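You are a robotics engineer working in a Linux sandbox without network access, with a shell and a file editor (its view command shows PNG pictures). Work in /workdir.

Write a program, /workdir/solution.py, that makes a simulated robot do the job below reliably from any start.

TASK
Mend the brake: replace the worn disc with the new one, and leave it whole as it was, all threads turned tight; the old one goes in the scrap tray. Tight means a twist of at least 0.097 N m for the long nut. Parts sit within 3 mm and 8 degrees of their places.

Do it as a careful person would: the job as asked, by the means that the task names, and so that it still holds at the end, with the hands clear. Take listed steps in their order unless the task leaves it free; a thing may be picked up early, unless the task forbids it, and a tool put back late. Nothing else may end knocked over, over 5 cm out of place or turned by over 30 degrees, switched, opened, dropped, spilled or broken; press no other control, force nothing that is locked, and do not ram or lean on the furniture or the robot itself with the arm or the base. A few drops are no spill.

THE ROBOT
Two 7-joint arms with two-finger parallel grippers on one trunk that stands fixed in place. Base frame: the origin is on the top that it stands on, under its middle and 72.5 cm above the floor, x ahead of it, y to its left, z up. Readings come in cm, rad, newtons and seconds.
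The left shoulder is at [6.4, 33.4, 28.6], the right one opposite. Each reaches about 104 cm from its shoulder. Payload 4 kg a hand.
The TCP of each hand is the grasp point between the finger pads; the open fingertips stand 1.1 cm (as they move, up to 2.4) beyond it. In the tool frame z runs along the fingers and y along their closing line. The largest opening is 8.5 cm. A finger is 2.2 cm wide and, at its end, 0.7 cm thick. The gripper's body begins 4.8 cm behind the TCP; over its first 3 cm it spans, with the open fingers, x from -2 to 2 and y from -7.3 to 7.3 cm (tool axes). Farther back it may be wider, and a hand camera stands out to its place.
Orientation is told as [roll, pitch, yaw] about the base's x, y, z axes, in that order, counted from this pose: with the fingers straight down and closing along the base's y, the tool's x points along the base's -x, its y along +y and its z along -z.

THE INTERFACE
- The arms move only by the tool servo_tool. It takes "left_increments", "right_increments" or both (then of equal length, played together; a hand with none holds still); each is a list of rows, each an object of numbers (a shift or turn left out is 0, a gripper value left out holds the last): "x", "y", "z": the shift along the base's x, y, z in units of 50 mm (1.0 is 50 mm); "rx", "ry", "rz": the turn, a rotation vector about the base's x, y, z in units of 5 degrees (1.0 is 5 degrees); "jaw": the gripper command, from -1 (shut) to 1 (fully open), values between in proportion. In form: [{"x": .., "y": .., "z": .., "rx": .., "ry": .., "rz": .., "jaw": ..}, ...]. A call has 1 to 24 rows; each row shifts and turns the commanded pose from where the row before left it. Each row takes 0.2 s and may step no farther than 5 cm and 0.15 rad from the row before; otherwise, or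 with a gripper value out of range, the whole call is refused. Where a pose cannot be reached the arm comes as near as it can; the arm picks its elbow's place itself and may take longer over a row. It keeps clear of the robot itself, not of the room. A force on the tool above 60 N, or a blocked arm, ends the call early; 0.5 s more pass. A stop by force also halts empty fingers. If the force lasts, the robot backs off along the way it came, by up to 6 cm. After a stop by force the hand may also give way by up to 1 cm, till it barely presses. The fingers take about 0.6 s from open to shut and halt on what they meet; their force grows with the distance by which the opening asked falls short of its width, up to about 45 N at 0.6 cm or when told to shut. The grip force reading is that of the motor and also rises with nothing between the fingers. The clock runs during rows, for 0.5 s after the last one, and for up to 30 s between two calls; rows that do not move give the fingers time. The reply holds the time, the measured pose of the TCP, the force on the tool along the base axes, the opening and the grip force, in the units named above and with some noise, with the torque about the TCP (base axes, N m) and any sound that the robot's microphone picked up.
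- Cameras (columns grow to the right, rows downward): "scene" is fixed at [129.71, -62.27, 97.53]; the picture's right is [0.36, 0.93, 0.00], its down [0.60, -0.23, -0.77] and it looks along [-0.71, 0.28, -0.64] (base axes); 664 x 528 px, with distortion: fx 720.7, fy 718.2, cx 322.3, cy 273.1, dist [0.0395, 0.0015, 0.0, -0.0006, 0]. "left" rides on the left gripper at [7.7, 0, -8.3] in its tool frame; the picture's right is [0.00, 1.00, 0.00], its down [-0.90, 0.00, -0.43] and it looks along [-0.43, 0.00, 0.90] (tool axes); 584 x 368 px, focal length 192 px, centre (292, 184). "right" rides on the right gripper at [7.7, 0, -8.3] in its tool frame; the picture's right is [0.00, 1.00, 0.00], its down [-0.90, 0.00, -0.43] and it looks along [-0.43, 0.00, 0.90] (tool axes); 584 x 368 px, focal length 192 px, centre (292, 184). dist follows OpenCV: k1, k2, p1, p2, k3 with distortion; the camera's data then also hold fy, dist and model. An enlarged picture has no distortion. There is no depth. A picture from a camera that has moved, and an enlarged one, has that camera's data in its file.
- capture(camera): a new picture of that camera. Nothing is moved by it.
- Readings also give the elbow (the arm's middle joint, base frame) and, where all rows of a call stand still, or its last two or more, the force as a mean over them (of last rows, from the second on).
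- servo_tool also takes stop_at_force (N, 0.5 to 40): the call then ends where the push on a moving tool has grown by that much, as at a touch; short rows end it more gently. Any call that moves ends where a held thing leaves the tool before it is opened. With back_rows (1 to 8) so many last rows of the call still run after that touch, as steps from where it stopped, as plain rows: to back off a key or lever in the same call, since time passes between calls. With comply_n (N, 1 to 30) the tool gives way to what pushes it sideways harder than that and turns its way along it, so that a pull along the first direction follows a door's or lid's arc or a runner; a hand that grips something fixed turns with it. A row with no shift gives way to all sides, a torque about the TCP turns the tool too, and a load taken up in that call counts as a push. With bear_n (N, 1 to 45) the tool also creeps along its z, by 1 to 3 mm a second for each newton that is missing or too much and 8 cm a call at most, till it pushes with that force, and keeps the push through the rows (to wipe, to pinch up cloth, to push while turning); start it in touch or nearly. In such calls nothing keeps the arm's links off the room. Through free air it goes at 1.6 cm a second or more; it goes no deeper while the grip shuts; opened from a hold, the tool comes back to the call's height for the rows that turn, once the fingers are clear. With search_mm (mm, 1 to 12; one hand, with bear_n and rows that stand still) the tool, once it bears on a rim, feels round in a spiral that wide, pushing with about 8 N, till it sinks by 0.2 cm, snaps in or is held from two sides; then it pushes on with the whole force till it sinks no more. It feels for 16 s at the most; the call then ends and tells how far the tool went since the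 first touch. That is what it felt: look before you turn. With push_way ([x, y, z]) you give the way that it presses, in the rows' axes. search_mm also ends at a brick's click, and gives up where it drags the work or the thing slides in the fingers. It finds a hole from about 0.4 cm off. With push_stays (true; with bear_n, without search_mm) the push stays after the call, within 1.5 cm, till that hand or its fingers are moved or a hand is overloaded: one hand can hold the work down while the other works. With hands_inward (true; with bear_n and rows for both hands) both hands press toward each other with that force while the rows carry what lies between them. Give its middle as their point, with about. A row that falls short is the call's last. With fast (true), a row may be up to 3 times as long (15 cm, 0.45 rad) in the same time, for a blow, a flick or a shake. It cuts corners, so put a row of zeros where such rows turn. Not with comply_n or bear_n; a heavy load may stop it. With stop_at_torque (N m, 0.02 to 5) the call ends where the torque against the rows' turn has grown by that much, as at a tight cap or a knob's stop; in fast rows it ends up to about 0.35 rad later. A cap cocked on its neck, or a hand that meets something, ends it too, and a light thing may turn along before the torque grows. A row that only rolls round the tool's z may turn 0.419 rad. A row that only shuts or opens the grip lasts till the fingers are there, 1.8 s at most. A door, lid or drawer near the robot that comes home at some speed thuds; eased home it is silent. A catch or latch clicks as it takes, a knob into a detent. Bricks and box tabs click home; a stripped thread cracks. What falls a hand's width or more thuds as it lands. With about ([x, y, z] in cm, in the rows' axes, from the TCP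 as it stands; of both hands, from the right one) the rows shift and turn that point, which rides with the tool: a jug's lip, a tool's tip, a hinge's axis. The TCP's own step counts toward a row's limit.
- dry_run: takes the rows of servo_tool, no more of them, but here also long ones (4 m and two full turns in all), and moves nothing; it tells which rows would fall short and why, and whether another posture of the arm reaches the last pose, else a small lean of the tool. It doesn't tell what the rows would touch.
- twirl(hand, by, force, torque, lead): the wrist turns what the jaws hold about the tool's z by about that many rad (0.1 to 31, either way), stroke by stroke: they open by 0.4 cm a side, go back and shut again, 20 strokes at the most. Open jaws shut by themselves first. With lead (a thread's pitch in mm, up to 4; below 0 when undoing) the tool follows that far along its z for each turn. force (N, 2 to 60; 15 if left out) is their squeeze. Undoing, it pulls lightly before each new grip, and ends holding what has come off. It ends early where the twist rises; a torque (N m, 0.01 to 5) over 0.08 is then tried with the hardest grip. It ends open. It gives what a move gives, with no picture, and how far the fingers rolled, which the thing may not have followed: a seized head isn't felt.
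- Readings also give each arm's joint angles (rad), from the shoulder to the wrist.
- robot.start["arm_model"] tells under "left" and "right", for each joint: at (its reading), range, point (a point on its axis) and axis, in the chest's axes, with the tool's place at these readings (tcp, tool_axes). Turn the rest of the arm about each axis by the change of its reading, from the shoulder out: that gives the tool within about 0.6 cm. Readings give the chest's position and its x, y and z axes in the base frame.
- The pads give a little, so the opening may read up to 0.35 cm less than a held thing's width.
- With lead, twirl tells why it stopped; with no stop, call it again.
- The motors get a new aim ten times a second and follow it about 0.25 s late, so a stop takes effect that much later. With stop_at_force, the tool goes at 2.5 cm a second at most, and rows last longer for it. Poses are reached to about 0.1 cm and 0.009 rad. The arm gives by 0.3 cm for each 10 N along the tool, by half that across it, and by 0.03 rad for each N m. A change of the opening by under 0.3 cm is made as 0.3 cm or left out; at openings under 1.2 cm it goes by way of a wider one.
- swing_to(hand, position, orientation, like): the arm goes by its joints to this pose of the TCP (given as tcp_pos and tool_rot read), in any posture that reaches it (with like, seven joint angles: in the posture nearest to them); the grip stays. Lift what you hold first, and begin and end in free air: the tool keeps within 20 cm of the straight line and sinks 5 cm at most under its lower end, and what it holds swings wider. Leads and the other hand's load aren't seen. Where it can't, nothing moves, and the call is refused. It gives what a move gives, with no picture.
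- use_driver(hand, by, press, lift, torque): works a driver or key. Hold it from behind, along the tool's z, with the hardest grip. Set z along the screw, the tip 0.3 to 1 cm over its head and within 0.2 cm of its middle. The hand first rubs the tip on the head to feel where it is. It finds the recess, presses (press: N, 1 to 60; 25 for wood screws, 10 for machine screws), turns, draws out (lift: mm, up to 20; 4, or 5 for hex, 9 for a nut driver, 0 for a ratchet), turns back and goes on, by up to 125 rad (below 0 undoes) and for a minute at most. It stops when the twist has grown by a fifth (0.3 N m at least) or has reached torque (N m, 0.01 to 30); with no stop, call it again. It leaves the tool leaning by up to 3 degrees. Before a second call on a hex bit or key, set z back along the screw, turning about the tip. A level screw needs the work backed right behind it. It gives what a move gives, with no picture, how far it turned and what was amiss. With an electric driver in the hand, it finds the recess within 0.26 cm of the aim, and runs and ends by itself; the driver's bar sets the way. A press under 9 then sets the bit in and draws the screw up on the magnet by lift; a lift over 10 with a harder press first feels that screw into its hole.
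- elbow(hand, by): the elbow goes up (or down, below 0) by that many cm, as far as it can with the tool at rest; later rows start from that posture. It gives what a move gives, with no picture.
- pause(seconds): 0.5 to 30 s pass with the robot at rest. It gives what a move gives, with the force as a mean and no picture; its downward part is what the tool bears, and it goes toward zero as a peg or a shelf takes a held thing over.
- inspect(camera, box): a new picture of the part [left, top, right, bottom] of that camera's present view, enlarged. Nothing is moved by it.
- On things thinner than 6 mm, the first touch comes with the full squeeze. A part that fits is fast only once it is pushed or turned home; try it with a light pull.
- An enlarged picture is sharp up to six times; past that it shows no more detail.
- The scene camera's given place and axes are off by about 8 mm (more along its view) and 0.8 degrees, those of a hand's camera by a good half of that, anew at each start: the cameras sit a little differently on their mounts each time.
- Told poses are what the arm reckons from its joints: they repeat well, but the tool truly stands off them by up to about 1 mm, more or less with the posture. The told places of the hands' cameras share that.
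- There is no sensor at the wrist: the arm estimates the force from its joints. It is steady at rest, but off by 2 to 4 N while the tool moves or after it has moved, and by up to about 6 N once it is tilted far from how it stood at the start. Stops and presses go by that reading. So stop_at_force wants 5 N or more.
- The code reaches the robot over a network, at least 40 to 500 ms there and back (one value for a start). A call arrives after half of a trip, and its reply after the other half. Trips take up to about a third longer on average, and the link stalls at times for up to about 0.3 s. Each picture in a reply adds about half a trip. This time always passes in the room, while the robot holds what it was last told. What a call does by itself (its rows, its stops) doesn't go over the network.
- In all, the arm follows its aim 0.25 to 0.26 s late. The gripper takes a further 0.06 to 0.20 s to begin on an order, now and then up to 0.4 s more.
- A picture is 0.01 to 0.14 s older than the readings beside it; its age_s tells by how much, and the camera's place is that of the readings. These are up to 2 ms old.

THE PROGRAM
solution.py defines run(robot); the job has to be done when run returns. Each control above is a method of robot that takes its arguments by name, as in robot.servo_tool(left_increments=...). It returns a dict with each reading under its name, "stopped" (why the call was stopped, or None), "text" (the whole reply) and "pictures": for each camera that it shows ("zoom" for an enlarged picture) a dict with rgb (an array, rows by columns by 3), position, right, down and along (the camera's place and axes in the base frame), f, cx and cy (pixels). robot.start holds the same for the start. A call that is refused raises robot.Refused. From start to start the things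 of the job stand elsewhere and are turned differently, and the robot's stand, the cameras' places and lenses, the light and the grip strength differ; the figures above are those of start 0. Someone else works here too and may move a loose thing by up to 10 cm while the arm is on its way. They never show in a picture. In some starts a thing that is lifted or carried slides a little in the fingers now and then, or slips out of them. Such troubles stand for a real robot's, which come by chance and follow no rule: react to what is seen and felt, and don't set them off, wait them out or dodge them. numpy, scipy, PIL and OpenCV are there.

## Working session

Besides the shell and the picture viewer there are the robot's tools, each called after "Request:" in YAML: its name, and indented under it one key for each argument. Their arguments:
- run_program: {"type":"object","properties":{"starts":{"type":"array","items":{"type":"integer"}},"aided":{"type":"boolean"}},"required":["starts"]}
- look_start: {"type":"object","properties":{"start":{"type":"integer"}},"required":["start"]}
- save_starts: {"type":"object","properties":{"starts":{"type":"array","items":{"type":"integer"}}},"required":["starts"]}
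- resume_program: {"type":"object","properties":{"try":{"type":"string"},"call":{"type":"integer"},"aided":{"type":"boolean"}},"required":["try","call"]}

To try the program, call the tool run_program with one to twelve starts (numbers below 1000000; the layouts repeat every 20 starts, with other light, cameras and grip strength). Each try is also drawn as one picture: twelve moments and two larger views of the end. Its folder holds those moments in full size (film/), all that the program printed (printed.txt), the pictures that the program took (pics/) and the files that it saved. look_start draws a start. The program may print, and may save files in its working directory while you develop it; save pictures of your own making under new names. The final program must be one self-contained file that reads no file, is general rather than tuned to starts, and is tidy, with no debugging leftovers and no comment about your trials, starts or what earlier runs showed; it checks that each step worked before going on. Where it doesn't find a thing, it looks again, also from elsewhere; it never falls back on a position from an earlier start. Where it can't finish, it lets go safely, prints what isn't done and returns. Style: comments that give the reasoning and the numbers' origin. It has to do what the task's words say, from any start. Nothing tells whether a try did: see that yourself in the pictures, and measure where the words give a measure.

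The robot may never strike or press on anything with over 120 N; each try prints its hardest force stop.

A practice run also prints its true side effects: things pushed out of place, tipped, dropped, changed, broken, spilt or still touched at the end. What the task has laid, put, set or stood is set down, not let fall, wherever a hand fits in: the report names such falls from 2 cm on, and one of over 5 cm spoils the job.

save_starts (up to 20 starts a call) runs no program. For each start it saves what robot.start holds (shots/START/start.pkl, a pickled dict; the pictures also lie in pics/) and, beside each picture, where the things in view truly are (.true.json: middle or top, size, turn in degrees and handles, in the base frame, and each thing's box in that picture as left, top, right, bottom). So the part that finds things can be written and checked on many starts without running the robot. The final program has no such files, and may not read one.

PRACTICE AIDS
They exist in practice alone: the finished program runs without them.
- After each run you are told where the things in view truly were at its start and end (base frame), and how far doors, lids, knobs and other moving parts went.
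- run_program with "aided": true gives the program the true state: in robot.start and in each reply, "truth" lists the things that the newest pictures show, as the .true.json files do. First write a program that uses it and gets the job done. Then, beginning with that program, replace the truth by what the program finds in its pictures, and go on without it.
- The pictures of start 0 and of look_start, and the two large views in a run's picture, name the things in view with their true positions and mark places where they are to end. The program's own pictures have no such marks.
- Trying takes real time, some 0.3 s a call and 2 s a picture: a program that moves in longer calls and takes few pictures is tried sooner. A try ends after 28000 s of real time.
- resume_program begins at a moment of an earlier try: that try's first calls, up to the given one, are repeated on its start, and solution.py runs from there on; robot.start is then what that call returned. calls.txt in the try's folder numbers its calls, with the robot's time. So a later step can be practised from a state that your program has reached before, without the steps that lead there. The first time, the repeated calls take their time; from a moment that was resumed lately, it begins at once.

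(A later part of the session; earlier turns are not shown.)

Request:
run_program:
  starts: [100,101,102,103,106,107,108,109,111,114,115,117]
  aided: true

```text
start 100: the program ran to its end; ended at 1483 s after 233 calls; force stops 0; side effects: none; picture: runs/025_start100/film.png
truly, at the start (base frame, cm): new disc middle [20.6, -31.5, 1.1], turned -94.0 degrees; brake hood middle [35.0, -18.0, 14.0], turned 0.0 degrees; scrap tray top [65.0, -18.7, 0.4], turned -8.0 degrees; leaflet middle [38.6, 8.5, 13.3], turned 10.0 degrees
truly, at the end (base frame, cm): new disc middle [35.0, -18.0, 11.6], turned -119.0 degrees; brake hood middle [35.0, -18.0, 14.0], turned -1.0 degrees; worn disc middle [65.0, -18.6, 1.5], turned -7.0 degrees; scrap tray top [65.0, -18.7, 0.4], turned -8.0 degrees; leaflet middle [38.6, 8.5, 13.3], turned 10.0 degrees

start 101: the program ran to its end; ended at 1536 s after 237 calls; force stops 0; side effects: none; picture: runs/025_start101/film.png
truly, at the start (base frame, cm): new disc middle [31.2, -17.4, 1.1], turned 9.0 degrees; brake hood middle [55.0, -18.0, 14.0], turned 0.0 degrees; scrap tray top [85.7, -13.1, 0.4], turned -14.0 degrees; leaflet middle [48.1, 11.7, 13.3], turned -14.0 degrees
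truly, at the end (base frame, cm): new disc middle [55.0, -18.0, 11.6], turned 0.0 degrees; brake hood middle [55.0, -18.0, 14.0], turned 1.0 degrees; worn disc middle [83.5, -12.5, 1.5], turned -28.0 degrees; scrap tray top [85.7, -13.1, 0.4], turned -14.0 degrees; leaflet middle [48.1, 11.7, 13.3], turned -14.0 degrees

start 102: the program ran to its end; ended at 1879 s after 276 calls; force stops 0; side effects: none; picture: runs/025_start102/film.png
truly, at the start (base frame, cm): new disc middle [29.6, -9.5, 1.1], turned 143.0 degrees; brake hood middle [45.0, -18.0, 14.0], turned 0.0 degrees; scrap tray top [73.2, -24.2, 0.4], turned -11.0 degrees; leaflet middle [34.3, 11.9, 13.3], turned 12.0 degrees
truly, at the end (base frame, cm): new disc middle [45.0, -18.0, 11.6], turned 122.0 degrees; brake hood middle [45.0, -18.0, 14.0], turned 0.0 degrees; worn disc middle [73.2, -24.2, 1.5], turned -26.0 degrees; scrap tray top [73.2, -24.2, 0.4], turned -11.0 degrees; leaflet middle [34.3, 11.9, 13.3], turned 12.0 degrees
Trying again: the long nut 1 does not turn tight.

start 103: the program ran to its end; ended at 2211 s after 396 calls; force stops 0; side effects: none; picture: runs/025_start103/film.png
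truly, at the start (base frame, cm): new disc middle [25.8, -24.3, 1.1], turned -57.0 degrees; brake hood middle [45.0, -18.0, 14.0], turned 0.0 degrees; scrap tray top [63.5, -13.6, 0.4], turned 4.0 degrees; scrap tray middle [63.5, -13.6, 1.8], turned 4.0 degrees; leaflet middle [27.9, 12.9, 13.3], turned 0.0 degrees
truly, at the end (base frame, cm): brake hood middle [45.0, -18.0, 14.0], turned 17.0 degrees; worn disc middle [63.5, -13.5, 1.5], turned -11.0 degrees; scrap tray top [63.5, -13.6, 0.4], turned 4.0 degrees; scrap tray middle [63.5, -13.6, 1.8], turned 4.0 degrees; leaflet middle [27.9, 12.9, 13.3], turned 0.0 degrees
Trying again: the hood slipped out of the fingers.
Trying again: the long nut 1 slipped out of the fingers.
Trying again: the long nut 1 slipped out of the fingers.
Trying again: the long nut 1 slipped out of the fingers.
Trying again: the long nut 1 does not turn tight.
Trying again: the long nut 2 is not where it was.

start 106: the program ran to its end; ended at 1497 s after 246 calls; force stops 0; side effects: none; picture: runs/025_start106/film.png
truly, at the start (base frame, cm): new disc middle [15.7, -22.7, 1.1], turned 153.0 degrees; brake hood middle [35.0, -18.0, 14.0], turned 0.0 degrees; scrap tray top [62.7, -23.3, 0.4], turned 4.0 degrees; leaflet middle [35.3, 8.7, 13.3], turned 18.0 degrees; scrap tray middle [62.7, -23.3, 1.8], turned 4.0 degrees
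truly, at the end (base frame, cm): brake hood middle [35.0, -18.0, 14.0], turned 0.0 degrees; worn disc middle [62.7, -23.3, 1.5], turned -11.0 degrees; scrap tray top [62.7, -23.3, 0.4], turned 4.0 degrees; leaflet middle [35.3, 8.7, 13.3], turned 18.0 degrees
Trying again: the long nut 3 is not where it was.

start 107: the program ran to its end; ended at 1550 s after 234 calls; force stops 0; side effects: none; picture: runs/025_start107/film.png
truly, at the start (base frame, cm): new disc middle [32.5, -32.4, 1.1], turned -42.0 degrees; brake hood middle [35.0, -18.0, 14.0], turned 0.0 degrees; scrap tray top [67.4, -28.3, 0.4], turned 4.0 degrees; leaflet middle [30.7, 5.5, 13.3], turned -11.0 degrees
truly, at the end (base frame, cm): new disc middle [35.0, -18.0, 11.6], turned 120.0 degrees; brake hood middle [35.0, -18.0, 14.0], turned -1.0 degrees; worn disc middle [67.4, -28.3, 1.5], turned -25.0 degrees; scrap tray top [67.5, -28.3, 0.4], turned 4.0 degrees; leaflet middle [30.7, 5.5, 13.3], turned -11.0 degrees

start 108: the program ran to its end; ended at 2053 s after 287 calls; force stops 0; side effects: none; picture: runs/025_start108/film.png
truly, at the start (base frame, cm): new disc middle [22.0, -29.5, 1.1], turned 73.0 degrees; brake hood middle [45.0, -18.0, 14.0], turned 0.0 degrees; scrap tray top [72.0, -16.4, 0.4], turned 12.0 degrees; leaflet middle [41.6, 4.9, 13.3], turned -3.0 degrees
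truly, at the end (base frame, cm): new disc middle [45.0, -18.0, 11.6], turned 62.0 degrees; brake hood middle [45.0, -18.0, 14.0], turned 0.0 degrees; worn disc middle [72.0, -16.4, 1.5], turned -2.0 degrees; scrap tray top [72.0, -16.4, 0.4], turned 12.0 degrees; leaflet middle [41.6, 4.9, 13.3], turned -3.0 degrees
Trying again: the long nut 1 does not turn tight.
Trying again: the long nut 3 is not where it was.

start 109: the program ran to its end; ended at 1492 s after 250 calls; force stops 0; side effects: none; picture: runs/025_start109/film.png
truly, at the start (base frame, cm): new disc middle [24.0, -14.0, 1.1], turned -177.0 degrees; brake hood middle [55.0, -18.0, 14.0], turned 0.0 degrees; scrap tray top [83.0, -20.4, 0.4], turned 38.0 degrees; leaflet middle [38.8, 16.0, 13.3], turned 11.0 degrees
truly, at the end (base frame, cm): new disc middle [55.0, -18.1, 11.6], turned 119.0 degrees; brake hood middle [55.0, -18.0, 14.0], turned 1.0 degrees; worn disc middle [83.0, -20.4, 1.5], turned -21.0 degrees; scrap tray top [83.0, -20.4, 0.4], turned 38.0 degrees; leaflet middle [38.8, 16.0, 13.3], turned 11.0 degrees
Trying again: the long nut 3 is not where it was.

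start 111: the program ran to its end; ended at 1626 s after 295 calls; force stops 0; side effects: none; picture: runs/025_start111/film.png
truly, at the start (base frame, cm): new disc middle [23.2, -34.0, 1.1], turned -131.0 degrees; brake hood middle [13.0, -15.0, 14.0], turned 90.0 degrees; scrap tray top [16.6, 12.6, 0.4], turned 96.0 degrees
truly, at the end (base frame, cm): new disc middle [13.0, -15.0, 11.6], turned 153.0 degrees; brake magnet middle [13.5, -14.1, 13.3], turned -30.0 degrees; long nut middle [8.0, -15.0, 14.3], turned -114.0 degrees; long nut middle [15.5, -19.3, 14.3], turned 9.0 degrees; long nut middle [15.5, -10.7, 14.3], turned -114.0 degrees; brake hood middle [13.0, -15.0, 14.0], turned 91.0 degrees; worn disc middle [16.6, 12.6, 1.5], turned 81.0 degrees; scrap tray top [16.6, 12.6, 0.4], turned 96.0 degrees
Trying again: the long nut 2 slipped out of the fingers.
Trying again: the long nut 3 slipped out of the fingers.
Trying again: the magnet slipped out of the fingers.

start 114: the program ran to its end; ended at 1498 s after 229 calls; force stops 0; side effects: none; picture: runs/025_start114/film.png
truly, at the start (base frame, cm): new disc middle [20.1, -22.3, 1.1], turned 164.0 degrees; brake hood middle [45.0, -18.0, 14.0], turned 0.0 degrees; scrap tray top [65.4, -25.7, 0.4], turned -18.0 degrees; leaflet middle [29.7, 4.6, 13.3], turned -4.0 degrees
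truly, at the end (base frame, cm): new disc middle [45.0, -18.0, 11.6], turned 122.0 degrees; brake hood middle [45.0, -18.0, 14.0], turned 1.0 degrees; worn disc middle [65.3, -25.8, 1.5], turned -18.0 degrees; scrap tray top [65.4, -25.7, 0.4], turned -18.0 degrees; leaflet middle [29.7, 4.6, 13.3], turned -4.0 degrees; scrap tray middle [65.4, -25.7, 1.8], turned -18.0 degrees

start 115: the program ran to its end; ended at 1535 s after 240 calls; force stops 0; side effects: none; picture: runs/025_start115/film.png
truly, at the start (base frame, cm): new disc middle [25.9, -40.4, 1.1], turned -98.0 degrees; brake hood middle [18.0, -15.0, 14.0], turned 90.0 degrees; scrap tray top [19.3, 16.4, 0.4], turned 113.0 degrees
truly, at the end (base frame, cm): new disc middle [18.0, -15.0, 11.6], turned -154.0 degrees; brake hood middle [18.0, -15.0, 14.0], turned 91.0 degrees; worn disc middle [19.3, 16.4, 1.5], turned 131.0 degrees; scrap tray top [19.3, 16.4, 0.4], turned 113.0 degrees; leaflet middle [-14.0, -27.9, 13.3], turned 99.0 degrees

start 117: the program ran to its end; ended at 1478 s after 233 calls; force stops 0; side effects: none; picture: runs/025_start117/film.png
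truly, at the start (base frame, cm): new disc middle [27.0, -11.0, 1.1], turned 166.0 degrees; brake hood middle [18.0, 5.0, 14.0], turned 90.0 degrees; scrap tray top [22.0, 24.3, 0.4], turned 91.0 degrees
truly, at the end (base frame, cm): new disc middle [18.0, 5.0, 11.6], turned -150.0 degrees; brake hood middle [18.0, 5.0, 14.0], turned 90.0 degrees; worn disc middle [22.1, 24.2, 1.5], turned 91.0 degrees; scrap tray top [22.0, 24.3, 0.4], turned 91.0 degrees; scrap tray middle [22.0, 24.3, 1.8], turned 91.0 degrees
```

```bash
cd /workdir && for s in 102 108 103; do echo == $s; grep -n -B14 -A3 "TROUBLE in put_on the long nut 1 does not" runs/025_start$s/log.txt | cut -c1-420; done
```

```text
== 102
275- check_grasp long nut 1 0.94/0.94 fit [-0.03,-0.07,-3.26]@[179.8,-0.5,-0.1] was [-0.03,-0.0,-3.22]@[179.8,-0.4,0.1] 
276- best_goal() -> [45.06,-12.98,13.35]@[0.4,0.0,0.0] 
277-  #164 838s travel<_chaos_travel<bring n13  p[45.05,-12.98,21.0] r[0.003,-0.012,-3.131] F[-0.2,1.2,-0.2] o1.32 q[0.3,0.4,-0.2,1.7,0.1,1.1,-0.6]  
278-   look 44 check_grasp [('nut', (45.0, -13.0, 18.7), -179.0, 0)]
279- check_grasp long nut 1 0.98/0.98 fit [-0.01,-0.11,-3.27]@[179.8,-0.4,-0.1] was [-0.03,0.0,-3.22]@[179.8,-0.4,0.1] 
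280- best_goal() -> [45.06,-12.98,13.35]@[0.4,0.0,0.0] 
281-  #166 840s go<seat<put_on n1  p[45.02,-12.92,18.81] r[0.003,-0.012,-3.131] F[1.0,1.0,-0.2] o1.32 q[0.3,0.5,-0.2,1.7,0.1,1.0,-0.6]  
282-  #167 842s lower<seat<put_on n9 {'stop_at_force': 6.0} p[45.06,-12.99,17.31] r[0.005,-0.012,-3.131] F[0.0,1.3,0.0] o1.32 q[0.3,0.5,-0.2,1.7,0.1,1.0,-0.6] stopped in row 9 (right hand): the force on the tool changed by as much as was asked; the commanded pose now lies on the 
283-  #168 843s lower<seat<put_on n2 {'stop_at_force': 6.0} p[45.05,-13.0,17.31] r[0.0,-0.01,-3.131] F[0.1,1.9,0.1] o1.32 q[0.3,0.5,-0.2,1.7,0.1,1.0,-0.6] stopped in row 2 (right hand): the force on the tool changed by as much as was asked; the commanded pose now lies on the 
284-  #169 906s twirl<tighten<put_on n0 {'by': 31,'lead': 1.25,'torque': 0.2} p[45.01,-13.03,17.04] r[0.014,0.0,-0.166] F[-0.1,0.3,-0.9] o2.12 q[1.2,0.7,1.2,1.8,-0.8,1.2,-3.1]  ['fingers rolled: 15.882', 'strokes: 6']
285-  #170 977s twirl<tighten<put_on n0 {'by': 31,'lead': 1.25,'torque': 0.2} p[44.94,-13.01,16.8] r[-0.002,0.005,-0.166] F[0.3,0.3,-0.6] o2.12 q[1.2,0.7,1.2,1.8,-0.7,1.2,-3.1]  ['fingers rolled: 15.708', 'strokes: 6']
286-  #171 1017s twirl<tighten<put_on n0 {'by': 31,'lead': 1.25,'torque': 0.2} p[44.97,-13.03,16.69] r[0.004,0.005,0.216] F[0.2,1.1,-0.5] o2.12 q[1.2,0.7,1.1,1.8,-0.7,1.1,-2.8] it turns too hard, or the strokes slip, at about 0.15 N m ['fingers rolled: 5.585', 'strokes: 4']
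287-  #172 1018s jaw<let_go<tighten n1  p[44.97,-13.03,16.69] r[0.004,0.005,0.216] F[0.2,1.1,-0.6] o2.4 q[1.2,0.7,1.1,1.8,-0.7,1.1,-2.8]  
288-  #173 1020s go<let_go<tighten n6  p[45.03,-12.97,21.65] r[0.004,0.003,0.216] F[0.1,0.6,-1.1] o2.4 q[1.2,0.6,1.2,1.7,-0.6,1.2,-2.8]  
289: TROUBLE in put_on the long nut 1 does not turn tight
290-STATE recover 173
291-  #174 1026s travel<_chaos_travel<withdraw n24  p[44.92,-17.31,35.99] r[0.003,0.003,2.969] F[0.0,0.6,-1.3] o2.4 q[0.8,0.3,0.6,1.4,-0.1,1.5,-0.4]  
292-  #175 1027s travel<_chaos_travel<withdraw n5  p[44.87,-18.09,38.07] r[0.004,0.002,-2.773] F[0.5,0.8,-1.2] o2.4 q[0.7,0.3,0.5,1.4,-0.1,1.6,0.1]  
== 108
274- check_grasp long nut 1 0.88/0.90 fit [0.01,0.02,-3.28]@[180.0,-0.9,1.0] was [-0.03,-0.0,-3.24]@[-179.7,-0.1,0.4] 
275- best_goal() -> [45.05,-12.96,13.35]@[-1.0,0.0,0.0] 
276-  #163 924s travel<_chaos_travel<bring n17  p[45.02,-12.92,20.99] r[0.014,-0.001,3.124] F[-0.3,-1.0,0.6] o1.27 q[0.3,0.4,-0.2,1.7,0.1,1.1,-0.6]  
277-   look 44 check_grasp [('nut', (45.0, -13.0, 18.8), 179.0, 0)]
278- check_grasp long nut 1 0.97/0.97 fit [-0.04,-0.01,-3.22]@[-179.7,-0.4,0.4] was [-0.03,0.0,-3.24]@[-179.7,-0.1,0.4] 
279- best_goal() -> [45.05,-12.96,13.35]@[-1.0,0.0,0.0] 
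280-  #165 926s go<seat<put_on n1  p[44.97,-12.88,18.81] r[0.014,-0.001,3.124] F[-0.6,-1.4,0.9] o1.27 q[0.3,0.4,-0.2,1.7,0.1,1.0,-0.6]  
281-  #166 929s lower<seat<put_on n9 {'stop_at_force': 6.0} p[45.07,-12.93,17.34] r[0.012,-0.002,3.124] F[-0.6,-0.4,0.6] o1.27 q[0.3,0.5,-0.2,1.7,0.1,1.0,-0.6] stopped in row 9 (right hand): the force on the tool changed by as much as was asked; the commanded pose now lies on the 
282-  #167 931s lower<seat<put_on n2 {'stop_at_force': 6.0} p[45.07,-12.93,17.34] r[0.012,0.0,3.116] F[-0.9,-0.7,0.0] o1.33 q[0.3,0.5,-0.2,1.7,0.1,1.0,-0.6] stopped in row 2 (right hand): the force on the tool changed by as much as was asked; the commanded pose now lies on the 
283-  #168 995s twirl<tighten<put_on n0 {'by': 31,'lead': 1.25,'torque': 0.2} p[44.96,-12.95,16.95] r[0.004,0.011,-0.192] F[-1.0,0.3,-0.4] o2.11 q[1.2,0.8,1.3,1.8,-0.8,1.2,-3.1]  ['fingers rolled: 15.882', 'strokes: 6']
284-  #169 1068s twirl<tighten<put_on n0 {'by': 31,'lead': 1.25,'torque': 0.2} p[45.06,-12.95,16.6] r[0.005,-0.002,-0.199] F[-0.4,0.3,0.1] o2.11 q[1.2,0.8,1.3,1.8,-0.8,1.2,-3.1]  ['fingers rolled: 15.708', 'strokes: 6']
285-  #170 1107s twirl<tighten<put_on n0 {'by': 31,'lead': 1.25,'torque': 0.2} p[44.98,-12.97,16.35] r[0.007,-0.007,0.306] F[-1.0,-0.9,-0.9] o2.11 q[1.2,0.7,1.1,1.8,-0.7,1.1,-2.7] it turns too hard, or the strokes slip, at about 0.19 N m ['fingers rolled: 5.585', 'strokes: 4']
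286-  #171 1109s jaw<let_go<tighten n1  p[44.98,-12.97,16.35] r[0.007,-0.007,0.306] F[-0.9,-1.1,-1.0] o2.39 q[1.2,0.7,1.1,1.8,-0.7,1.1,-2.7]  
287-  #172 1111s go<let_go<tighten n6  p[44.93,-13.02,21.39] r[0.007,-0.007,0.306] F[-1.9,-0.6,-1.0] o2.39 q[1.2,0.6,1.2,1.7,-0.6,1.2,-2.7]  
288: TROUBLE in put_on the long nut 1 does not turn tight
289-STATE recover 172
290-  #173 1117s travel<_chaos_travel<withdraw n24  p[45.18,-17.33,35.9] r[0.0,-0.003,2.985] F[-0.8,-0.5,-1.6] o2.39 q[0.8,0.3,0.6,1.4,-0.2,1.5,-0.4]  
291-  #174 1119s travel<_chaos_travel<withdraw n5  p[45.22,-18.13,38.02] r[0.002,-0.002,-2.78] F[-0.4,0.3,-0.2] o2.39 q[0.7,0.3,0.5,1.3,-0.1,1.6,0.1]  
== 103
507- check_grasp long nut 1 0.69/0.80 fit [-0.09,-0.05,-3.13]@[59.4,-0.7,-2.6] was [-0.03,0.0,-3.26]@[60.0,-0.2,-0.0] 
508- best_goal() -> [45.05,-12.98,13.35]@[-119.7,0.0,0.0] 
509-  #278 1134s travel<_chaos_travel<bring n15  p[45.04,-12.98,21.02] r[-0.002,0.004,-3.14] F[-0.9,1.2,1.6] o1.31 q[0.3,0.4,-0.2,1.7,0.1,1.1,-0.5]  
510-   look 89 check_grasp [('nut', (45.0, -13.0, 18.7), 180.0, 180)]
511- check_grasp long nut 1 0.67/0.78 fit [-0.08,-0.07,-3.08]@[60.2,-0.5,-2.8] was [-0.03,0.0,-3.26]@[60.0,-0.2,-0.0] 
512- best_goal() -> [45.05,-12.98,13.35]@[-119.7,0.0,0.0] 
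513-  #280 1136s go<seat<put_on n1  p[45.04,-12.98,18.84] r[-0.002,0.004,-3.138] F[0.0,1.9,0.9] o1.31 q[0.3,0.4,-0.2,1.7,0.1,1.0,-0.6]  
514-  #281 1139s lower<seat<put_on n9 {'stop_at_force': 6.0} p[45.08,-13.0,17.38] r[-0.002,0.004,-3.14] F[2.0,1.4,1.4] o1.31 q[0.4,0.5,-0.2,1.7,0.1,1.0,-0.6] stopped in row 9 (right hand): the force on the tool changed by as much as was asked; the commanded pose now lies on the 
515-  #282 1140s lower<seat<put_on n2 {'stop_at_force': 6.0} p[45.08,-13.0,17.38] r[-0.004,0.004,-3.138] F[2.0,1.1,1.4] o1.31 q[0.4,0.5,-0.2,1.7,0.1,1.0,-0.6] stopped in row 2 (right hand): the force on the tool changed by as much as was asked; the commanded pose now lies on the 
516-  #283 1204s twirl<tighten<put_on n0 {'by': 31,'lead': 1.25,'torque': 0.2} p[44.98,-12.97,17.13] r[-0.005,-0.002,-0.173] F[0.1,2.0,0.9] o2.12 q[1.2,0.7,1.3,1.8,-0.8,1.2,-3.1]  ['fingers rolled: 15.882', 'strokes: 6']
517-  #284 1275s twirl<tighten<put_on n0 {'by': 31,'lead': 1.25,'torque': 0.2} p[45.01,-13.02,16.78] r[0.005,0.003,-0.167] F[-0.8,1.6,0.2] o2.12 q[1.2,0.7,1.2,1.8,-0.8,1.2,-3.1]  ['fingers rolled: 15.708', 'strokes: 6']
518-  #285 1315s twirl<tighten<put_on n0 {'by': 31,'lead': 1.25,'torque': 0.2} p[44.98,-13.03,16.66] r[0.004,0.0,0.215] F[0.9,0.5,0.4] o2.09 q[1.2,0.7,1.1,1.8,-0.7,1.1,-2.8] it turns too hard, or the strokes slip, at about 0.16 N m ['fingers rolled: 5.585', 'strokes: 4']
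519-  #286 1316s jaw<let_go<tighten n1  p[44.98,-13.03,16.65] r[0.004,0.0,0.215] F[0.9,0.5,0.4] o2.39 q[1.2,0.7,1.1,1.8,-0.7,1.1,-2.8]  
520-  #287 1318s go<let_go<tighten n6  p[44.96,-13.05,21.65] r[0.004,0.0,0.215] F[-0.4,-0.2,0.0] o2.39 q[1.2,0.6,1.2,1.7,-0.6,1.2,-2.8]  
521: TROUBLE in put_on the long nut 1 does not turn tight
522-STATE recover 287
523-  #288 1324s travel<_chaos_travel<withdraw n24  p[45.13,-17.25,35.92] r[0.002,0.002,2.969] F[-1.2,1.5,0.4] o2.39 q[0.8,0.3,0.6,1.4,-0.1,1.5,-0.4]  
524-  #289 1326s travel<_chaos_travel<withdraw n5  p[45.17,-18.07,38.06] r[0.002,0.005,-2.777] F[1.1,1.3,1.2] o2.39 q[0.7,0.3,0.5,1.3,-0.1,1.6,0.1]  
```

```bash
cd /workdir && for s in 106 108 109 103; do echo == $s; grep -n -B8 -A22 "TROUBLE in pick the long nut . is not where" runs/025_start$s/log.txt | cut -c1-260; done
```

```text
== 106
322-     locate ([30.64,-20.54,13.35]@[-21.8,0.0,0.0],0.83)
323- put_on(long nut 2) -> None 
324-STEP 11 fit the long nut 3
325- take_off(long nut 3) -> None 
326- best_hold(long nut 3) -> ([47.03,-26.22,0.0]@[-29.5,0.0,0.0],.,[0.0,0.0,3.25]@[180.0,0.0,0.0]) 
327-  #196 1227s travel<_chaos_travel<approach n22  p[47.12,-26.26,8.17] r[-0.002,0.0,2.623] F[-0.7,-1.4,2.7] o2.45 q[0.6,0.6,0.6,1.9,-0.5,0.7,-0.2]  
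328-   look 50 look 
329-     locate ([45.86,-25.89,0.0]@[-31.2,0.0,0.0],0.16)
330: TROUBLE in pick the long nut 3 is not where it was
331- TROUBLE in put_on the long nut 3 is not where it was
332-STATE recover 197
333-  #198 1232s travel<_chaos_travel<withdraw n17  p[34.97,-18.1,37.98] r[-0.002,0.005,-2.669] F[-0.1,0.7,0.7] o2.45 q[1.0,0.0,0.5,1.6,-0.0,1.5,0.0]  
334- withdraw() -> None 
335-  #199 1235s travel<_chaos_travel<viewpoints n11  p[47.12,-26.25,27.9] r[0.0,-0.003,-2.983] F[1.2,-0.5,1.3] o8.53 q[0.7,0.3,0.7,1.6,-0.2,1.3,0.2]  
336-   look 51 look 
337-  #201 1238s travel<_chaos_travel<viewpoints n12  p[47.11,-26.22,27.93] r[0.004,0.0,-1.682] F[-0.7,1.3,2.2] o8.53 q[0.5,0.3,0.4,1.6,-0.1,1.2,1.4]  
338-   look 52 look 
339-   look 53 look 
340-     locate_ credible [46.31,-20.92,0.0]@[29.2,0.0,0.0] 0.84 True
341- identify(long nut 3) -> True [ 46.2 -21.    1. ] [46.31,-20.92,0.0]@[29.2,0.0,0.0] mounted False
342- hunt(long nut 3) -> None [46.31,-20.92,0.0]@[29.2,0.0,0.0]
343-  #204 1244s travel<_chaos_travel<viewpoints n15  p[51.98,-8.24,27.91] r[0.002,-0.001,-2.648] F[-0.4,-0.6,0.4] o8.53 q[0.8,0.6,0.6,1.2,-0.3,1.4,0.3]  
344-   look 54 look 
345-   look 55 look 
346-     locate_ credible [51.88,-8.18,0.0]@[0.0,0.0,0.0] 0.93 True
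347- identify(hood) -> True [51.4 -8.4  4.3] [51.88,-8.18,0.0]@[0.0,0.0,0.0] mounted False
348- hunt(hood) -> None [51.88,-8.18,0.0]@[0.0,0.0,0.0]
349- recover() -> None 
350- take_off(long nut 3) -> None 
351- best_hold(long nut 3) -> ([46.31,-20.92,0.0]@[29.2,0.0,0.0],.,[0.0,0.0,3.25]@[120.0,0.0,0.0]) 
352-  #207 1250s travel<_chaos_travel<approach n13  p[46.36,-20.97,8.12] r[0.0,-0.004,2.6] F[-0.9,0.1,0.6] o2.45 q[0.8,0.7,0.8,1.9,-0.6,0.8,-0.2]  
== 108
387-     locate ([40.73,-20.5,13.35]@[-25.5,0.0,0.0],0.89)
388- put_on(long nut 2) -> None 
389-STEP 11 fit the long nut 3
390- take_off(long nut 3) -> None 
391- best_hold(long nut 3) -> ([59.26,-20.11,0.0]@[0.5,0.0,0.0],.,[0.0,0.0,3.25]@[180.0,0.0,0.0]) 
392-  #238 1779s travel<_chaos_travel<approach n24  p[59.27,-20.12,8.22] r[0.0,-0.007,-3.131] F[0.5,1.3,0.6] o2.45 q[0.4,0.8,0.3,1.4,-0.3,1.0,0.0]  
393-   look 58 look 
394-     locate ([58.02,-21.1,0.0]@[17.7,0.0,0.0],0.04)
395: TROUBLE in pick the long nut 3 is not where it was
396- TROUBLE in put_on the long nut 3 is not where it was
397-STATE recover 239
398-  #240 1785s travel<_chaos_travel<withdraw n17  p[45.26,-18.07,38.02] r[-0.002,0.004,-2.777] F[1.1,-0.9,-0.3] o2.45 q[0.6,0.3,0.3,1.3,-0.1,1.6,0.1]  
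399- withdraw() -> None 
400-  #241 1788s travel<_chaos_travel<viewpoints n11  p[59.25,-20.14,28.02] r[-0.002,-0.005,-2.901] F[-0.7,-0.4,0.3] o8.53 q[0.4,0.6,0.4,1.1,-0.2,1.5,0.2]  
401-   look 59 look [('nut', (60.4, -29.2, 1.0), -145.0, 0)]
402-   look 60 look 
403-     locate_ credible [47.14,34.13,-1.12]@[-14.3,-5.2,148.3] 0.64 False
404- identify(long nut 3) -> False [47.9 29.8  1. ] None mounted False
405-   look 61 look 
406-     locate_ credible [6.51,32.02,-0.26]@[-101.6,-2.3,3.8] 0.53 False
407- identify(long nut 3) -> False [ 6.5 32.4  1. ] None mounted False
408-  #245 1797s travel<_chaos_travel<viewpoints n12  p[59.27,-20.1,27.97] r[0.002,-0.003,-1.601] F[-0.8,0.1,-0.6] o8.53 q[0.3,0.6,0.1,1.1,-0.0,1.4,1.3]  
409-   look 62 look 
410-  #247 1804s travel<_chaos_travel<viewpoints n22  p[59.28,-20.08,27.93] r[-0.005,-0.002,2.087] F[0.9,0.5,-0.8] o8.53 q[0.6,0.6,0.6,1.1,-0.4,1.5,-1.0]  
411-   look 63 look 
412-   look 64 look 
413-     locate_ credible [60.51,-29.1,0.0]@[-24.9,0.0,0.0] 0.92 True
414- identify(long nut 3) -> True [ 60.4 -29.1   1. ] [60.51,-29.1,0.0]@[-24.9,0.0,0.0] mounted False
415- hunt(long nut 3) -> None [60.51,-29.1,0.0]@[-24.9,0.0,0.0]
416- recover() -> None 
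417- take_off(long nut 3) -> None 
== 109
337-  #205 1245s lower<approach<pick n8 {'stop_at_force': 6.0} p[70.38,-26.53,3.23] r[0.002,-0.003,-3.133] F[0.3,-1.3,-1.0] o2.42 q[0.2,1.1,0.2,1.0,-0.2,1.1,0.0]  
338-  #206 1246s jaw<pick<take n1  p[70.38,-26.53,3.24] r[0.002,-0.003,-3.133] F[0.3,-1.1,-1.1] o0.0 q[0.2,1.1,0.2,1.0,-0.2,1.1,0.0]  
339-  #207 1248s jaw<let_go<pick n1  p[70.38,-26.53,3.24] r[0.002,-0.003,-3.133] F[0.3,-1.0,-1.0] o2.42 q[0.2,1.1,0.2,1.0,-0.2,1.1,0.0]  
340-  #208 1249s go<let_go<pick n6  p[70.51,-26.56,8.31] r[0.002,-0.002,-3.133] F[0.7,-0.3,-3.4] o2.42 q[0.2,1.0,0.2,0.9,-0.2,1.2,0.0]  
341- best_hold(long nut 3) -> ([70.42,-26.57,0.0]@[0.6,0.0,0.0],.,[0.0,0.0,3.25]@[180.0,0.0,0.0]) 
342-  #209 1250s travel<_chaos_travel<approach n2  p[70.41,-26.65,8.21] r[-0.005,0.0,-3.124] F[0.2,0.6,-1.5] o2.42 q[0.2,1.0,0.2,1.0,-0.2,1.2,0.0]  
343-   look 51 look [('nut', (66.6, -30.7, 1.0), -179.0, 0)]
344-     locate ([69.14,-25.66,0.0]@[6.7,0.0,0.0],0.06)
345: TROUBLE in pick the long nut 3 is not where it was
346- TROUBLE in put_on the long nut 3 is not where it was
347-STATE recover 210
348-  #211 1256s travel<_chaos_travel<withdraw n17  p[55.4,-18.48,38.05] r[-0.005,0.005,-2.851] F[0.3,-2.5,-2.2] o2.42 q[0.4,0.5,0.2,1.0,-0.1,1.7,0.1]  
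349- withdraw() -> None 
350-  #212 1258s travel<_chaos_travel<viewpoints n10  p[63.71,-27.29,28.08] r[-0.004,0.005,-3.039] F[2.3,-0.2,-1.9] o8.5 q[0.2,0.7,0.2,1.0,-0.2,1.5,0.1]  
351-   look 52 look 
352-   look 53 look 
353-     locate_ credible [66.64,-30.8,0.0]@[0.5,0.0,0.0] 0.89 True
354- identify(long nut 3) -> True [ 66.5 -30.9   1. ] [66.64,-30.8,0.0]@[0.5,0.0,0.0] mounted False
355- hunt(long nut 3) -> None [66.64,-30.8,0.0]@[0.5,0.0,0.0]
356- recover() -> None 
357- take_off(long nut 3) -> None 
358- best_hold(long nut 3) -> ([66.64,-30.8,0.0]@[0.5,0.0,0.0],.,[0.0,0.0,3.25]@[-120.0,0.0,0.0]) 
359-  #215 1263s travel<_chaos_travel<approach n12  p[66.65,-30.85,8.15] r[0.0,0.002,-2.082] F[0.6,-0.8,-2.4] o2.42 q[0.0,0.9,0.0,1.2,-0.0,1.1,1.0]  
360-   look 54 look 
361-     locate ([66.6,-30.75,0.0]@[1.2,0.0,0.0],0.86)
362-  #217 1265s go<approach<pick n1  p[66.62,-30.79,6.17] r[0.002,0.003,-2.074] F[1.3,-1.0,-1.8] o2.42 q[0.0,0.9,0.0,1.2,-0.0,1.0,1.0]  
363-  #218 1267s lower<approach<pick n8 {'stop_at_force': 6.0} p[66.56,-30.79,3.22] r[0.002,0.003,-2.074] F[2.5,-2.3,-0.7] o2.42 q[0.0,1.0,0.0,1.2,-0.0,1.0,1.0]  
364-  #219 1268s jaw<pick<take n1  p[66.57,-30.79,3.24] r[0.002,0.003,-2.074] F[2.6,-2.3,-0.4] o1.29 q[0.0,1.0,0.0,1.2,-0.0,1.0,1.0]  
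365- pick(long nut 3) -> True 
366-  #220 1270s rise<lift<take n5  p[66.56,-30.79,4.76] r[0.002,0.003,-2.074] F[0.2,0.1,-2.4] o1.29 q[0.0,1.0,0.0,1.2,-0.0,1.0,1.0]  
367-   look 55 check_grasp [('nut', (66.6, -30.7, 2.5), -179.0, 0)]
== 103
591- pick(long nut 2) -> False 
592- best_hold(long nut 2) -> None 
593- pick(long nut 2) -> False 
594- best_hold(long nut 2) -> ([31.45,-8.39,0.63]@[139.7,0.0,90.0],.,[0.0,1.85,1.32]@[0.0,90.0,-90.0]) 
595-  #330 1758s travel<_chaos_travel<approach n24  p[33.83,-8.9,10.27] r[0.003,0.002,-2.843] F[0.7,0.9,1.2] o2.68 q[0.9,0.4,0.2,2.1,-0.2,0.6,-0.2]  
596-  #331 1760s travel<_chaos_travel<approach n6  p[32.31,-7.41,7.54] r[-0.001,-0.002,-2.276] F[0.8,1.3,1.2] o2.68 q[0.8,0.5,0.1,2.1,-0.1,0.5,0.2]  
597-   look 99 look 
598-     locate ([31.73,-8.75,0.63]@[143.1,0.0,90.0],0.47)
599: TROUBLE in pick the long nut 2 is not where it was
600- TROUBLE in shift the long nut 2 is not where it was
601- TROUBLE in put_on the long nut 2 is not where it was
602-STATE recover 332
603-  #333 1764s travel<_chaos_travel<withdraw n18  p[45.22,-18.12,38.0] r[0.0,-0.003,-2.777] F[-0.5,2.0,0.7] o2.68 q[0.6,0.3,0.3,1.3,-0.1,1.6,0.1]  
604- withdraw() -> None 
605-  #334 1768s travel<_chaos_travel<viewpoints n12  p[32.08,-7.6,28.01] r[0.002,0.004,-2.368] F[0.2,1.1,0.4] o8.51 q[0.8,0.2,0.1,1.8,-0.0,1.2,0.0]  
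606-   look 100 look 
607-   look 101 look 
608-     locate_ credible [32.26,-8.06,0.0]@[-29.5,0.0,0.0] 0.93 True
609- identify(long nut 2) -> True [32.2 -8.   1. ] [32.26,-8.06,0.0]@[-29.5,0.0,0.0] mounted False
610- hunt(long nut 2) -> None [32.26,-8.06,0.0]@[-29.5,0.0,0.0]
611- recover() -> None 
612- take_off(long nut 2) -> None 
613- best_hold(long nut 2) -> ([32.26,-8.06,0.0]@[-29.5,0.0,0.0],.,[0.0,0.0,3.25]@[-120.0,0.0,0.0]) 
614-  #337 1773s travel<_chaos_travel<approach n11  p[32.29,-8.04,8.32] r[0.002,-0.004,-2.609] F[0.7,0.7,0.6] o2.45 q[0.8,0.5,0.1,2.1,-0.1,0.6,-0.1]  
615-   look 102 look 
616-     locate ([32.23,-8.06,0.0]@[-28.4,0.0,0.0],0.90)
617-  #339 1775s go<approach<pick n1  p[32.31,-8.05,6.36] r[0.002,-0.003,-2.59] F[0.1,0.8,1.1] o2.45 q[0.8,0.5,0.1,2.1,-0.1,0.5,-0.1]  
618-  #340 1776s go<approach<pick n1  p[32.17,-8.07,6.22] r[-0.002,0.005,-2.59] F[0.4,1.0,0.8] o2.45 q[0.8,0.5,0.1,2.1,-0.1,0.5,-0.1]  
619-  #341 1778s lower<approach<pick n8 {'stop_at_force': 6.0} p[32.16,-8.12,3.17] r[-0.002,0.005,-2.592] F[1.5,2.2,1.3] o2.45 q[0.8,0.6,0.1,2.1,-0.1,0.4,-0.1]  
620-  #342 1779s jaw<pick<take n1  p[32.17,-8.1,3.17] r[-0.002,0.005,-2.59] F[1.4,2.2,1.3] o1.31 q[0.8,0.6,0.1,2.1,-0.1,0.4,-0.1]  
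621- pick(long nut 2) -> True 
```

```bash
cd /workdir && grep -h "twirl" runs/025_start102/log.txt | sed -e 's/ F\[[^]]*\]//' | cut -c1-330; grep -h "twirl<tighten" runs/0*/log.txt | grep -v "^$" | sed -e 's/.* q\[[^]]*\] //' -e "s/\['fingers.*//" | sed -e 's/[0-9.]\+ N m/X/' | sort | uniq -c; grep -h "turns too hard" runs/0*/log.txt | cut -c1-300
```

```text
  #37 146s twirl<unscrew<take_off n0 {'by': -31,'lead': -1.25} p[44.99,-12.99,16.99] r[-0.007,0.0,1.05] o2.12 q[-0.2,0.8,-1.2,1.7,0.8,1.2,3.0]  ['fingers rolled: -16.755', 'strokes: 6']
  #38 213s twirl<unscrew<take_off n0 {'by': -31,'lead': -1.25} p[44.99,-12.99,17.31] r[-0.007,-0.009,1.042] o2.12 q[-0.2,0.8,-1.2,1.7,0.8,1.2,3.0]  ['fingers rolled: -12.566', 'strokes: 5']
  #39 263s twirl<unscrew<take_off n0 {'by': -31,'lead': -1.25} p[45.0,-13.0,17.93] r[-0.002,-0.012,1.042] o1.32 q[-0.3,0.8,-1.3,1.7,0.9,1.3,2.9] it has come off its thread and is still held ['fingers rolled: -9.425', 'strokes: 4']
  #56 365s twirl<unscrew<take_off n0 {'by': -31,'lead': -1.25} p[40.64,-20.55,16.98] r[-0.009,-0.002,1.234] o2.12 q[-0.5,0.9,-1.5,2.0,0.9,1.3,3.1]  ['fingers rolled: -16.93', 'strokes: 6']
  #57 432s twirl<unscrew<take_off n0 {'by': -31,'lead': -1.25} p[40.67,-20.5,17.25] r[-0.007,-0.003,1.231] o2.12 q[-0.5,0.9,-1.5,1.9,0.9,1.3,3.1]  ['fingers rolled: -12.566', 'strokes: 5']
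  #58 481s twirl<unscrew<take_off n0 {'by': -31,'lead': -1.25} p[40.73,-20.47,17.96] r[0.0,-0.011,1.223] o1.32 q[-0.5,1.0,-1.6,1.9,1.0,1.4,3.0] it has come off its thread and is still held ['fingers rolled: -9.425', 'strokes: 4']
  #75 583s twirl<unscrew<take_off n0 {'by': -31,'lead': -1.25} p[49.32,-20.51,16.99] r[0.005,0.002,0.91] o2.12 q[-0.4,0.9,-1.3,1.7,0.8,1.3,3.0]  ['fingers rolled: -16.581', 'strokes: 6']
  #76 649s twirl<unscrew<take_off n0 {'by': -31,'lead': -1.25} p[49.35,-20.46,17.27] r[-0.005,0.005,0.897] o2.12 q[-0.4,0.8,-1.2,1.7,0.8,1.2,3.1]  ['fingers rolled: -12.566', 'strokes: 5']
  #77 699s twirl<unscrew<take_off n0 {'by': -31,'lead': -1.25} p[49.4,-20.46,18.0] r[0.0,0.0,0.896] o1.32 q[-0.4,0.8,-1.3,1.7,0.8,1.3,3.0] it has come off its thread and is still held ['fingers rolled: -9.425', 'strokes: 4']
  #169 906s twirl<tighten<put_on n0 {'by': 31,'lead': 1.25,'torque': 0.2} p[45.01,-13.03,17.04] r[0.014,0.0,-0.166] o2.12 q[1.2,0.7,1.2,1.8,-0.8,1.2,-3.1]  ['fingers rolled: 15.882', 'strokes: 6']
  #170 977s twirl<tighten<put_on n0 {'by': 31,'lead': 1.25,'torque': 0.2} p[44.94,-13.01,16.8] r[-0.002,0.005,-0.166] o2.12 q[1.2,0.7,1.2,1.8,-0.7,1.2,-3.1]  ['fingers rolled: 15.708', 'strokes: 6']
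  #171 1017s twirl<tighten<put_on n0 {'by': 31,'lead': 1.25,'torque': 0.2} p[44.97,-13.03,16.69] r[0.004,0.005,0.216] o2.12 q[1.2,0.7,1.1,1.8,-0.7,1.1,-2.8] it turns too hard, or the strokes slip, at about 0.15 N m ['fingers rolled: 5.585', 'strokes: 4']
  #183 1112s twirl<unscrew<take_off n0 {'by': -31,'lead': -1.25} p[45.02,-12.92,17.08] r[0.0,0.009,1.133] o2.12 q[-0.2,0.8,-1.2,1.7,0.8,1.2,3.1]  ['fingers rolled: -17.104', 'strokes: 6']
  #184 1179s twirl<unscrew<take_off n0 {'by': -31,'lead': -1.25} p[44.99,-12.98,17.4] r[-0.007,-0.005,1.124] o2.12 q[-0.2,0.8,-1.2,1.7,0.8,1.2,3.1]  ['fingers rolled: -12.566', 'strokes: 5']
  #185 1228s twirl<unscrew<take_off n0 {'by': -31,'lead': -1.25} p[44.97,-13.07,18.13] r[0.005,-0.01,1.119] o1.32 q[-0.3,0.9,-1.4,1.7,0.9,1.3,3.0] it has come off its thread and is still held ['fingers rolled: -9.425', 'strokes: 4']
  #211 1328s twirl<tighten<put_on n0 {'by': 31,'lead': 1.25,'torque': 0.2} p[45.04,-13.01,16.97] r[0.001,-0.009,-0.168] o2.12 q[1.2,0.7,1.3,1.8,-0.7,1.2,-3.1]  ['fingers rolled: 15.882', 'strokes: 6']
  #212 1399s twirl<tighten<put_on n0 {'by': 31,'lead': 1.25,'torque': 0.2} p[44.97,-12.98,16.6] r[-0.005,-0.012,-0.167] o2.12 q[1.2,0.7,1.3,1.8,-0.8,1.2,-3.1]  ['fingers rolled: 15.708', 'strokes: 6']
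  #213 1446s twirl<tighten<put_on n0 {'by': 31,'lead': 1.25,'torque': 0.2} p[44.96,-12.99,16.46] r[0.0,0.016,2.757] o2.12 q[0.8,0.5,0.4,1.8,-0.2,0.9,-0.6] the twist at the wrist rose to the torque asked for ['fingers rolled: 6.301', 'strokes: 5']
  #230 1532s twirl<tighten<put_on n0 {'by': 31,'lead': 1.25,'torque': 0.2} p[40.65,-20.51,17.04] r[0.009,0.004,-0.485] o2.12 q[1.3,0.8,1.5,2.0,-0.8,1.2,-3.1]  ['fingers rolled: 16.232', 'strokes: 6']
  #231 1604s twirl<tighten<put_on n0 {'by': 31,'lead': 1.25,'torque': 0.2} p[40.68,-20.55,16.8] r[0.014,-0.002,-0.48] o2.12 q[1.3,0.7,1.5,2.0,-0.8,1.2,-3.1]  ['fingers rolled: 15.708', 'strokes: 6']
  #232 1644s twirl<tighten<put_on n0 {'by': 31,'lead': 1.25,'torque': 0.2} p[40.66,-20.48,16.63] r[-0.005,-0.012,0.59] o2.12 q[1.2,0.5,1.1,2.0,-0.6,1.0,-2.3] the twist at the wrist rose to the torque asked for ['fingers rolled: 5.62', 'strokes: 4']
  #249 1730s twirl<tighten<put_on n0 {'by': 31,'lead': 1.25,'torque': 0.2} p[49.35,-20.51,17.03] r[-0.002,-0.007,-0.304] o2.12 q[1.0,0.7,1.2,1.7,-0.7,1.2,-3.1]  ['fingers rolled: 16.057', 'strokes: 6']
  #250 1801s twirl<tighten<put_on n0 {'by': 31,'lead': 1.25,'torque': 0.2} p[49.34,-20.49,16.66] r[-0.009,-0.002,-0.311] o2.12 q[1.0,0.7,1.2,1.7,-0.7,1.2,-3.1]  ['fingers rolled: 15.708', 'strokes: 6']
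  #251 1839s twirl<tighten<put_on n0 {'by': 31,'lead': 1.25,'torque': 0.2} p[49.29,-20.54,16.56] r[-0.007,0.014,0.768] o2.12 q[0.8,0.6,0.9,1.7,-0.5,1.1,-2.2] the twist at the wrist rose to the torque asked for ['fingers rolled: 5.62', 'strokes: 4']
    256  
      4 it turns too hard, or the strokes slip, at about X 
      1 the arm has no room for the strokes 
    124 the twist at the wrist rose to the torque asked for 
  #204 1285s twirl<tighten<put_on n0 {'by': 31,'lead': 1.25,'torque': 0.2} p[50.62,-20.5,16.86] r[0.009,-0.01,0.328] F[0.2,-0.1,0.5] o2.08 q[0.9,0.6,0.9,1.7,-0.6,1.1,-2.6] it turns too hard, or the strokes slip, at about 0.18 N m ['fingers rolled: 5.411', 'strokes: 5']
  #171 1017s twirl<tighten<put_on n0 {'by': 31,'lead': 1.25,'torque': 0.2} p[44.97,-13.03,16.69] r[0.004,0.005,0.216] F[0.2,1.1,-0.5] o2.12 q[1.2,0.7,1.1,1.8,-0.7,1.1,-2.8] it turns too hard, or the strokes slip, at about 0.15 N m ['fingers rolled: 5.585', 'strokes: 4']
  #285 1315s twirl<tighten<put_on n0 {'by': 31,'lead': 1.25,'torque': 0.2} p[44.98,-13.03,16.66] r[0.004,0.0,0.215] F[0.9,0.5,0.4] o2.09 q[1.2,0.7,1.1,1.8,-0.7,1.1,-2.8] it turns too hard, or the strokes slip, at about 0.16 N m ['fingers rolled: 5.585', 'strokes: 4']
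  #170 1107s twirl<tighten<put_on n0 {'by': 31,'lead': 1.25,'torque': 0.2} p[44.98,-12.97,16.35] r[0.007,-0.007,0.306] F[-1.0,-0.9,-0.9] o2.11 q[1.2,0.7,1.1,1.8,-0.7,1.1,-2.7] it turns too hard, or the strokes slip, at about 0.19 N m ['fingers rolled: 5.585', 'strokes: 4']
```

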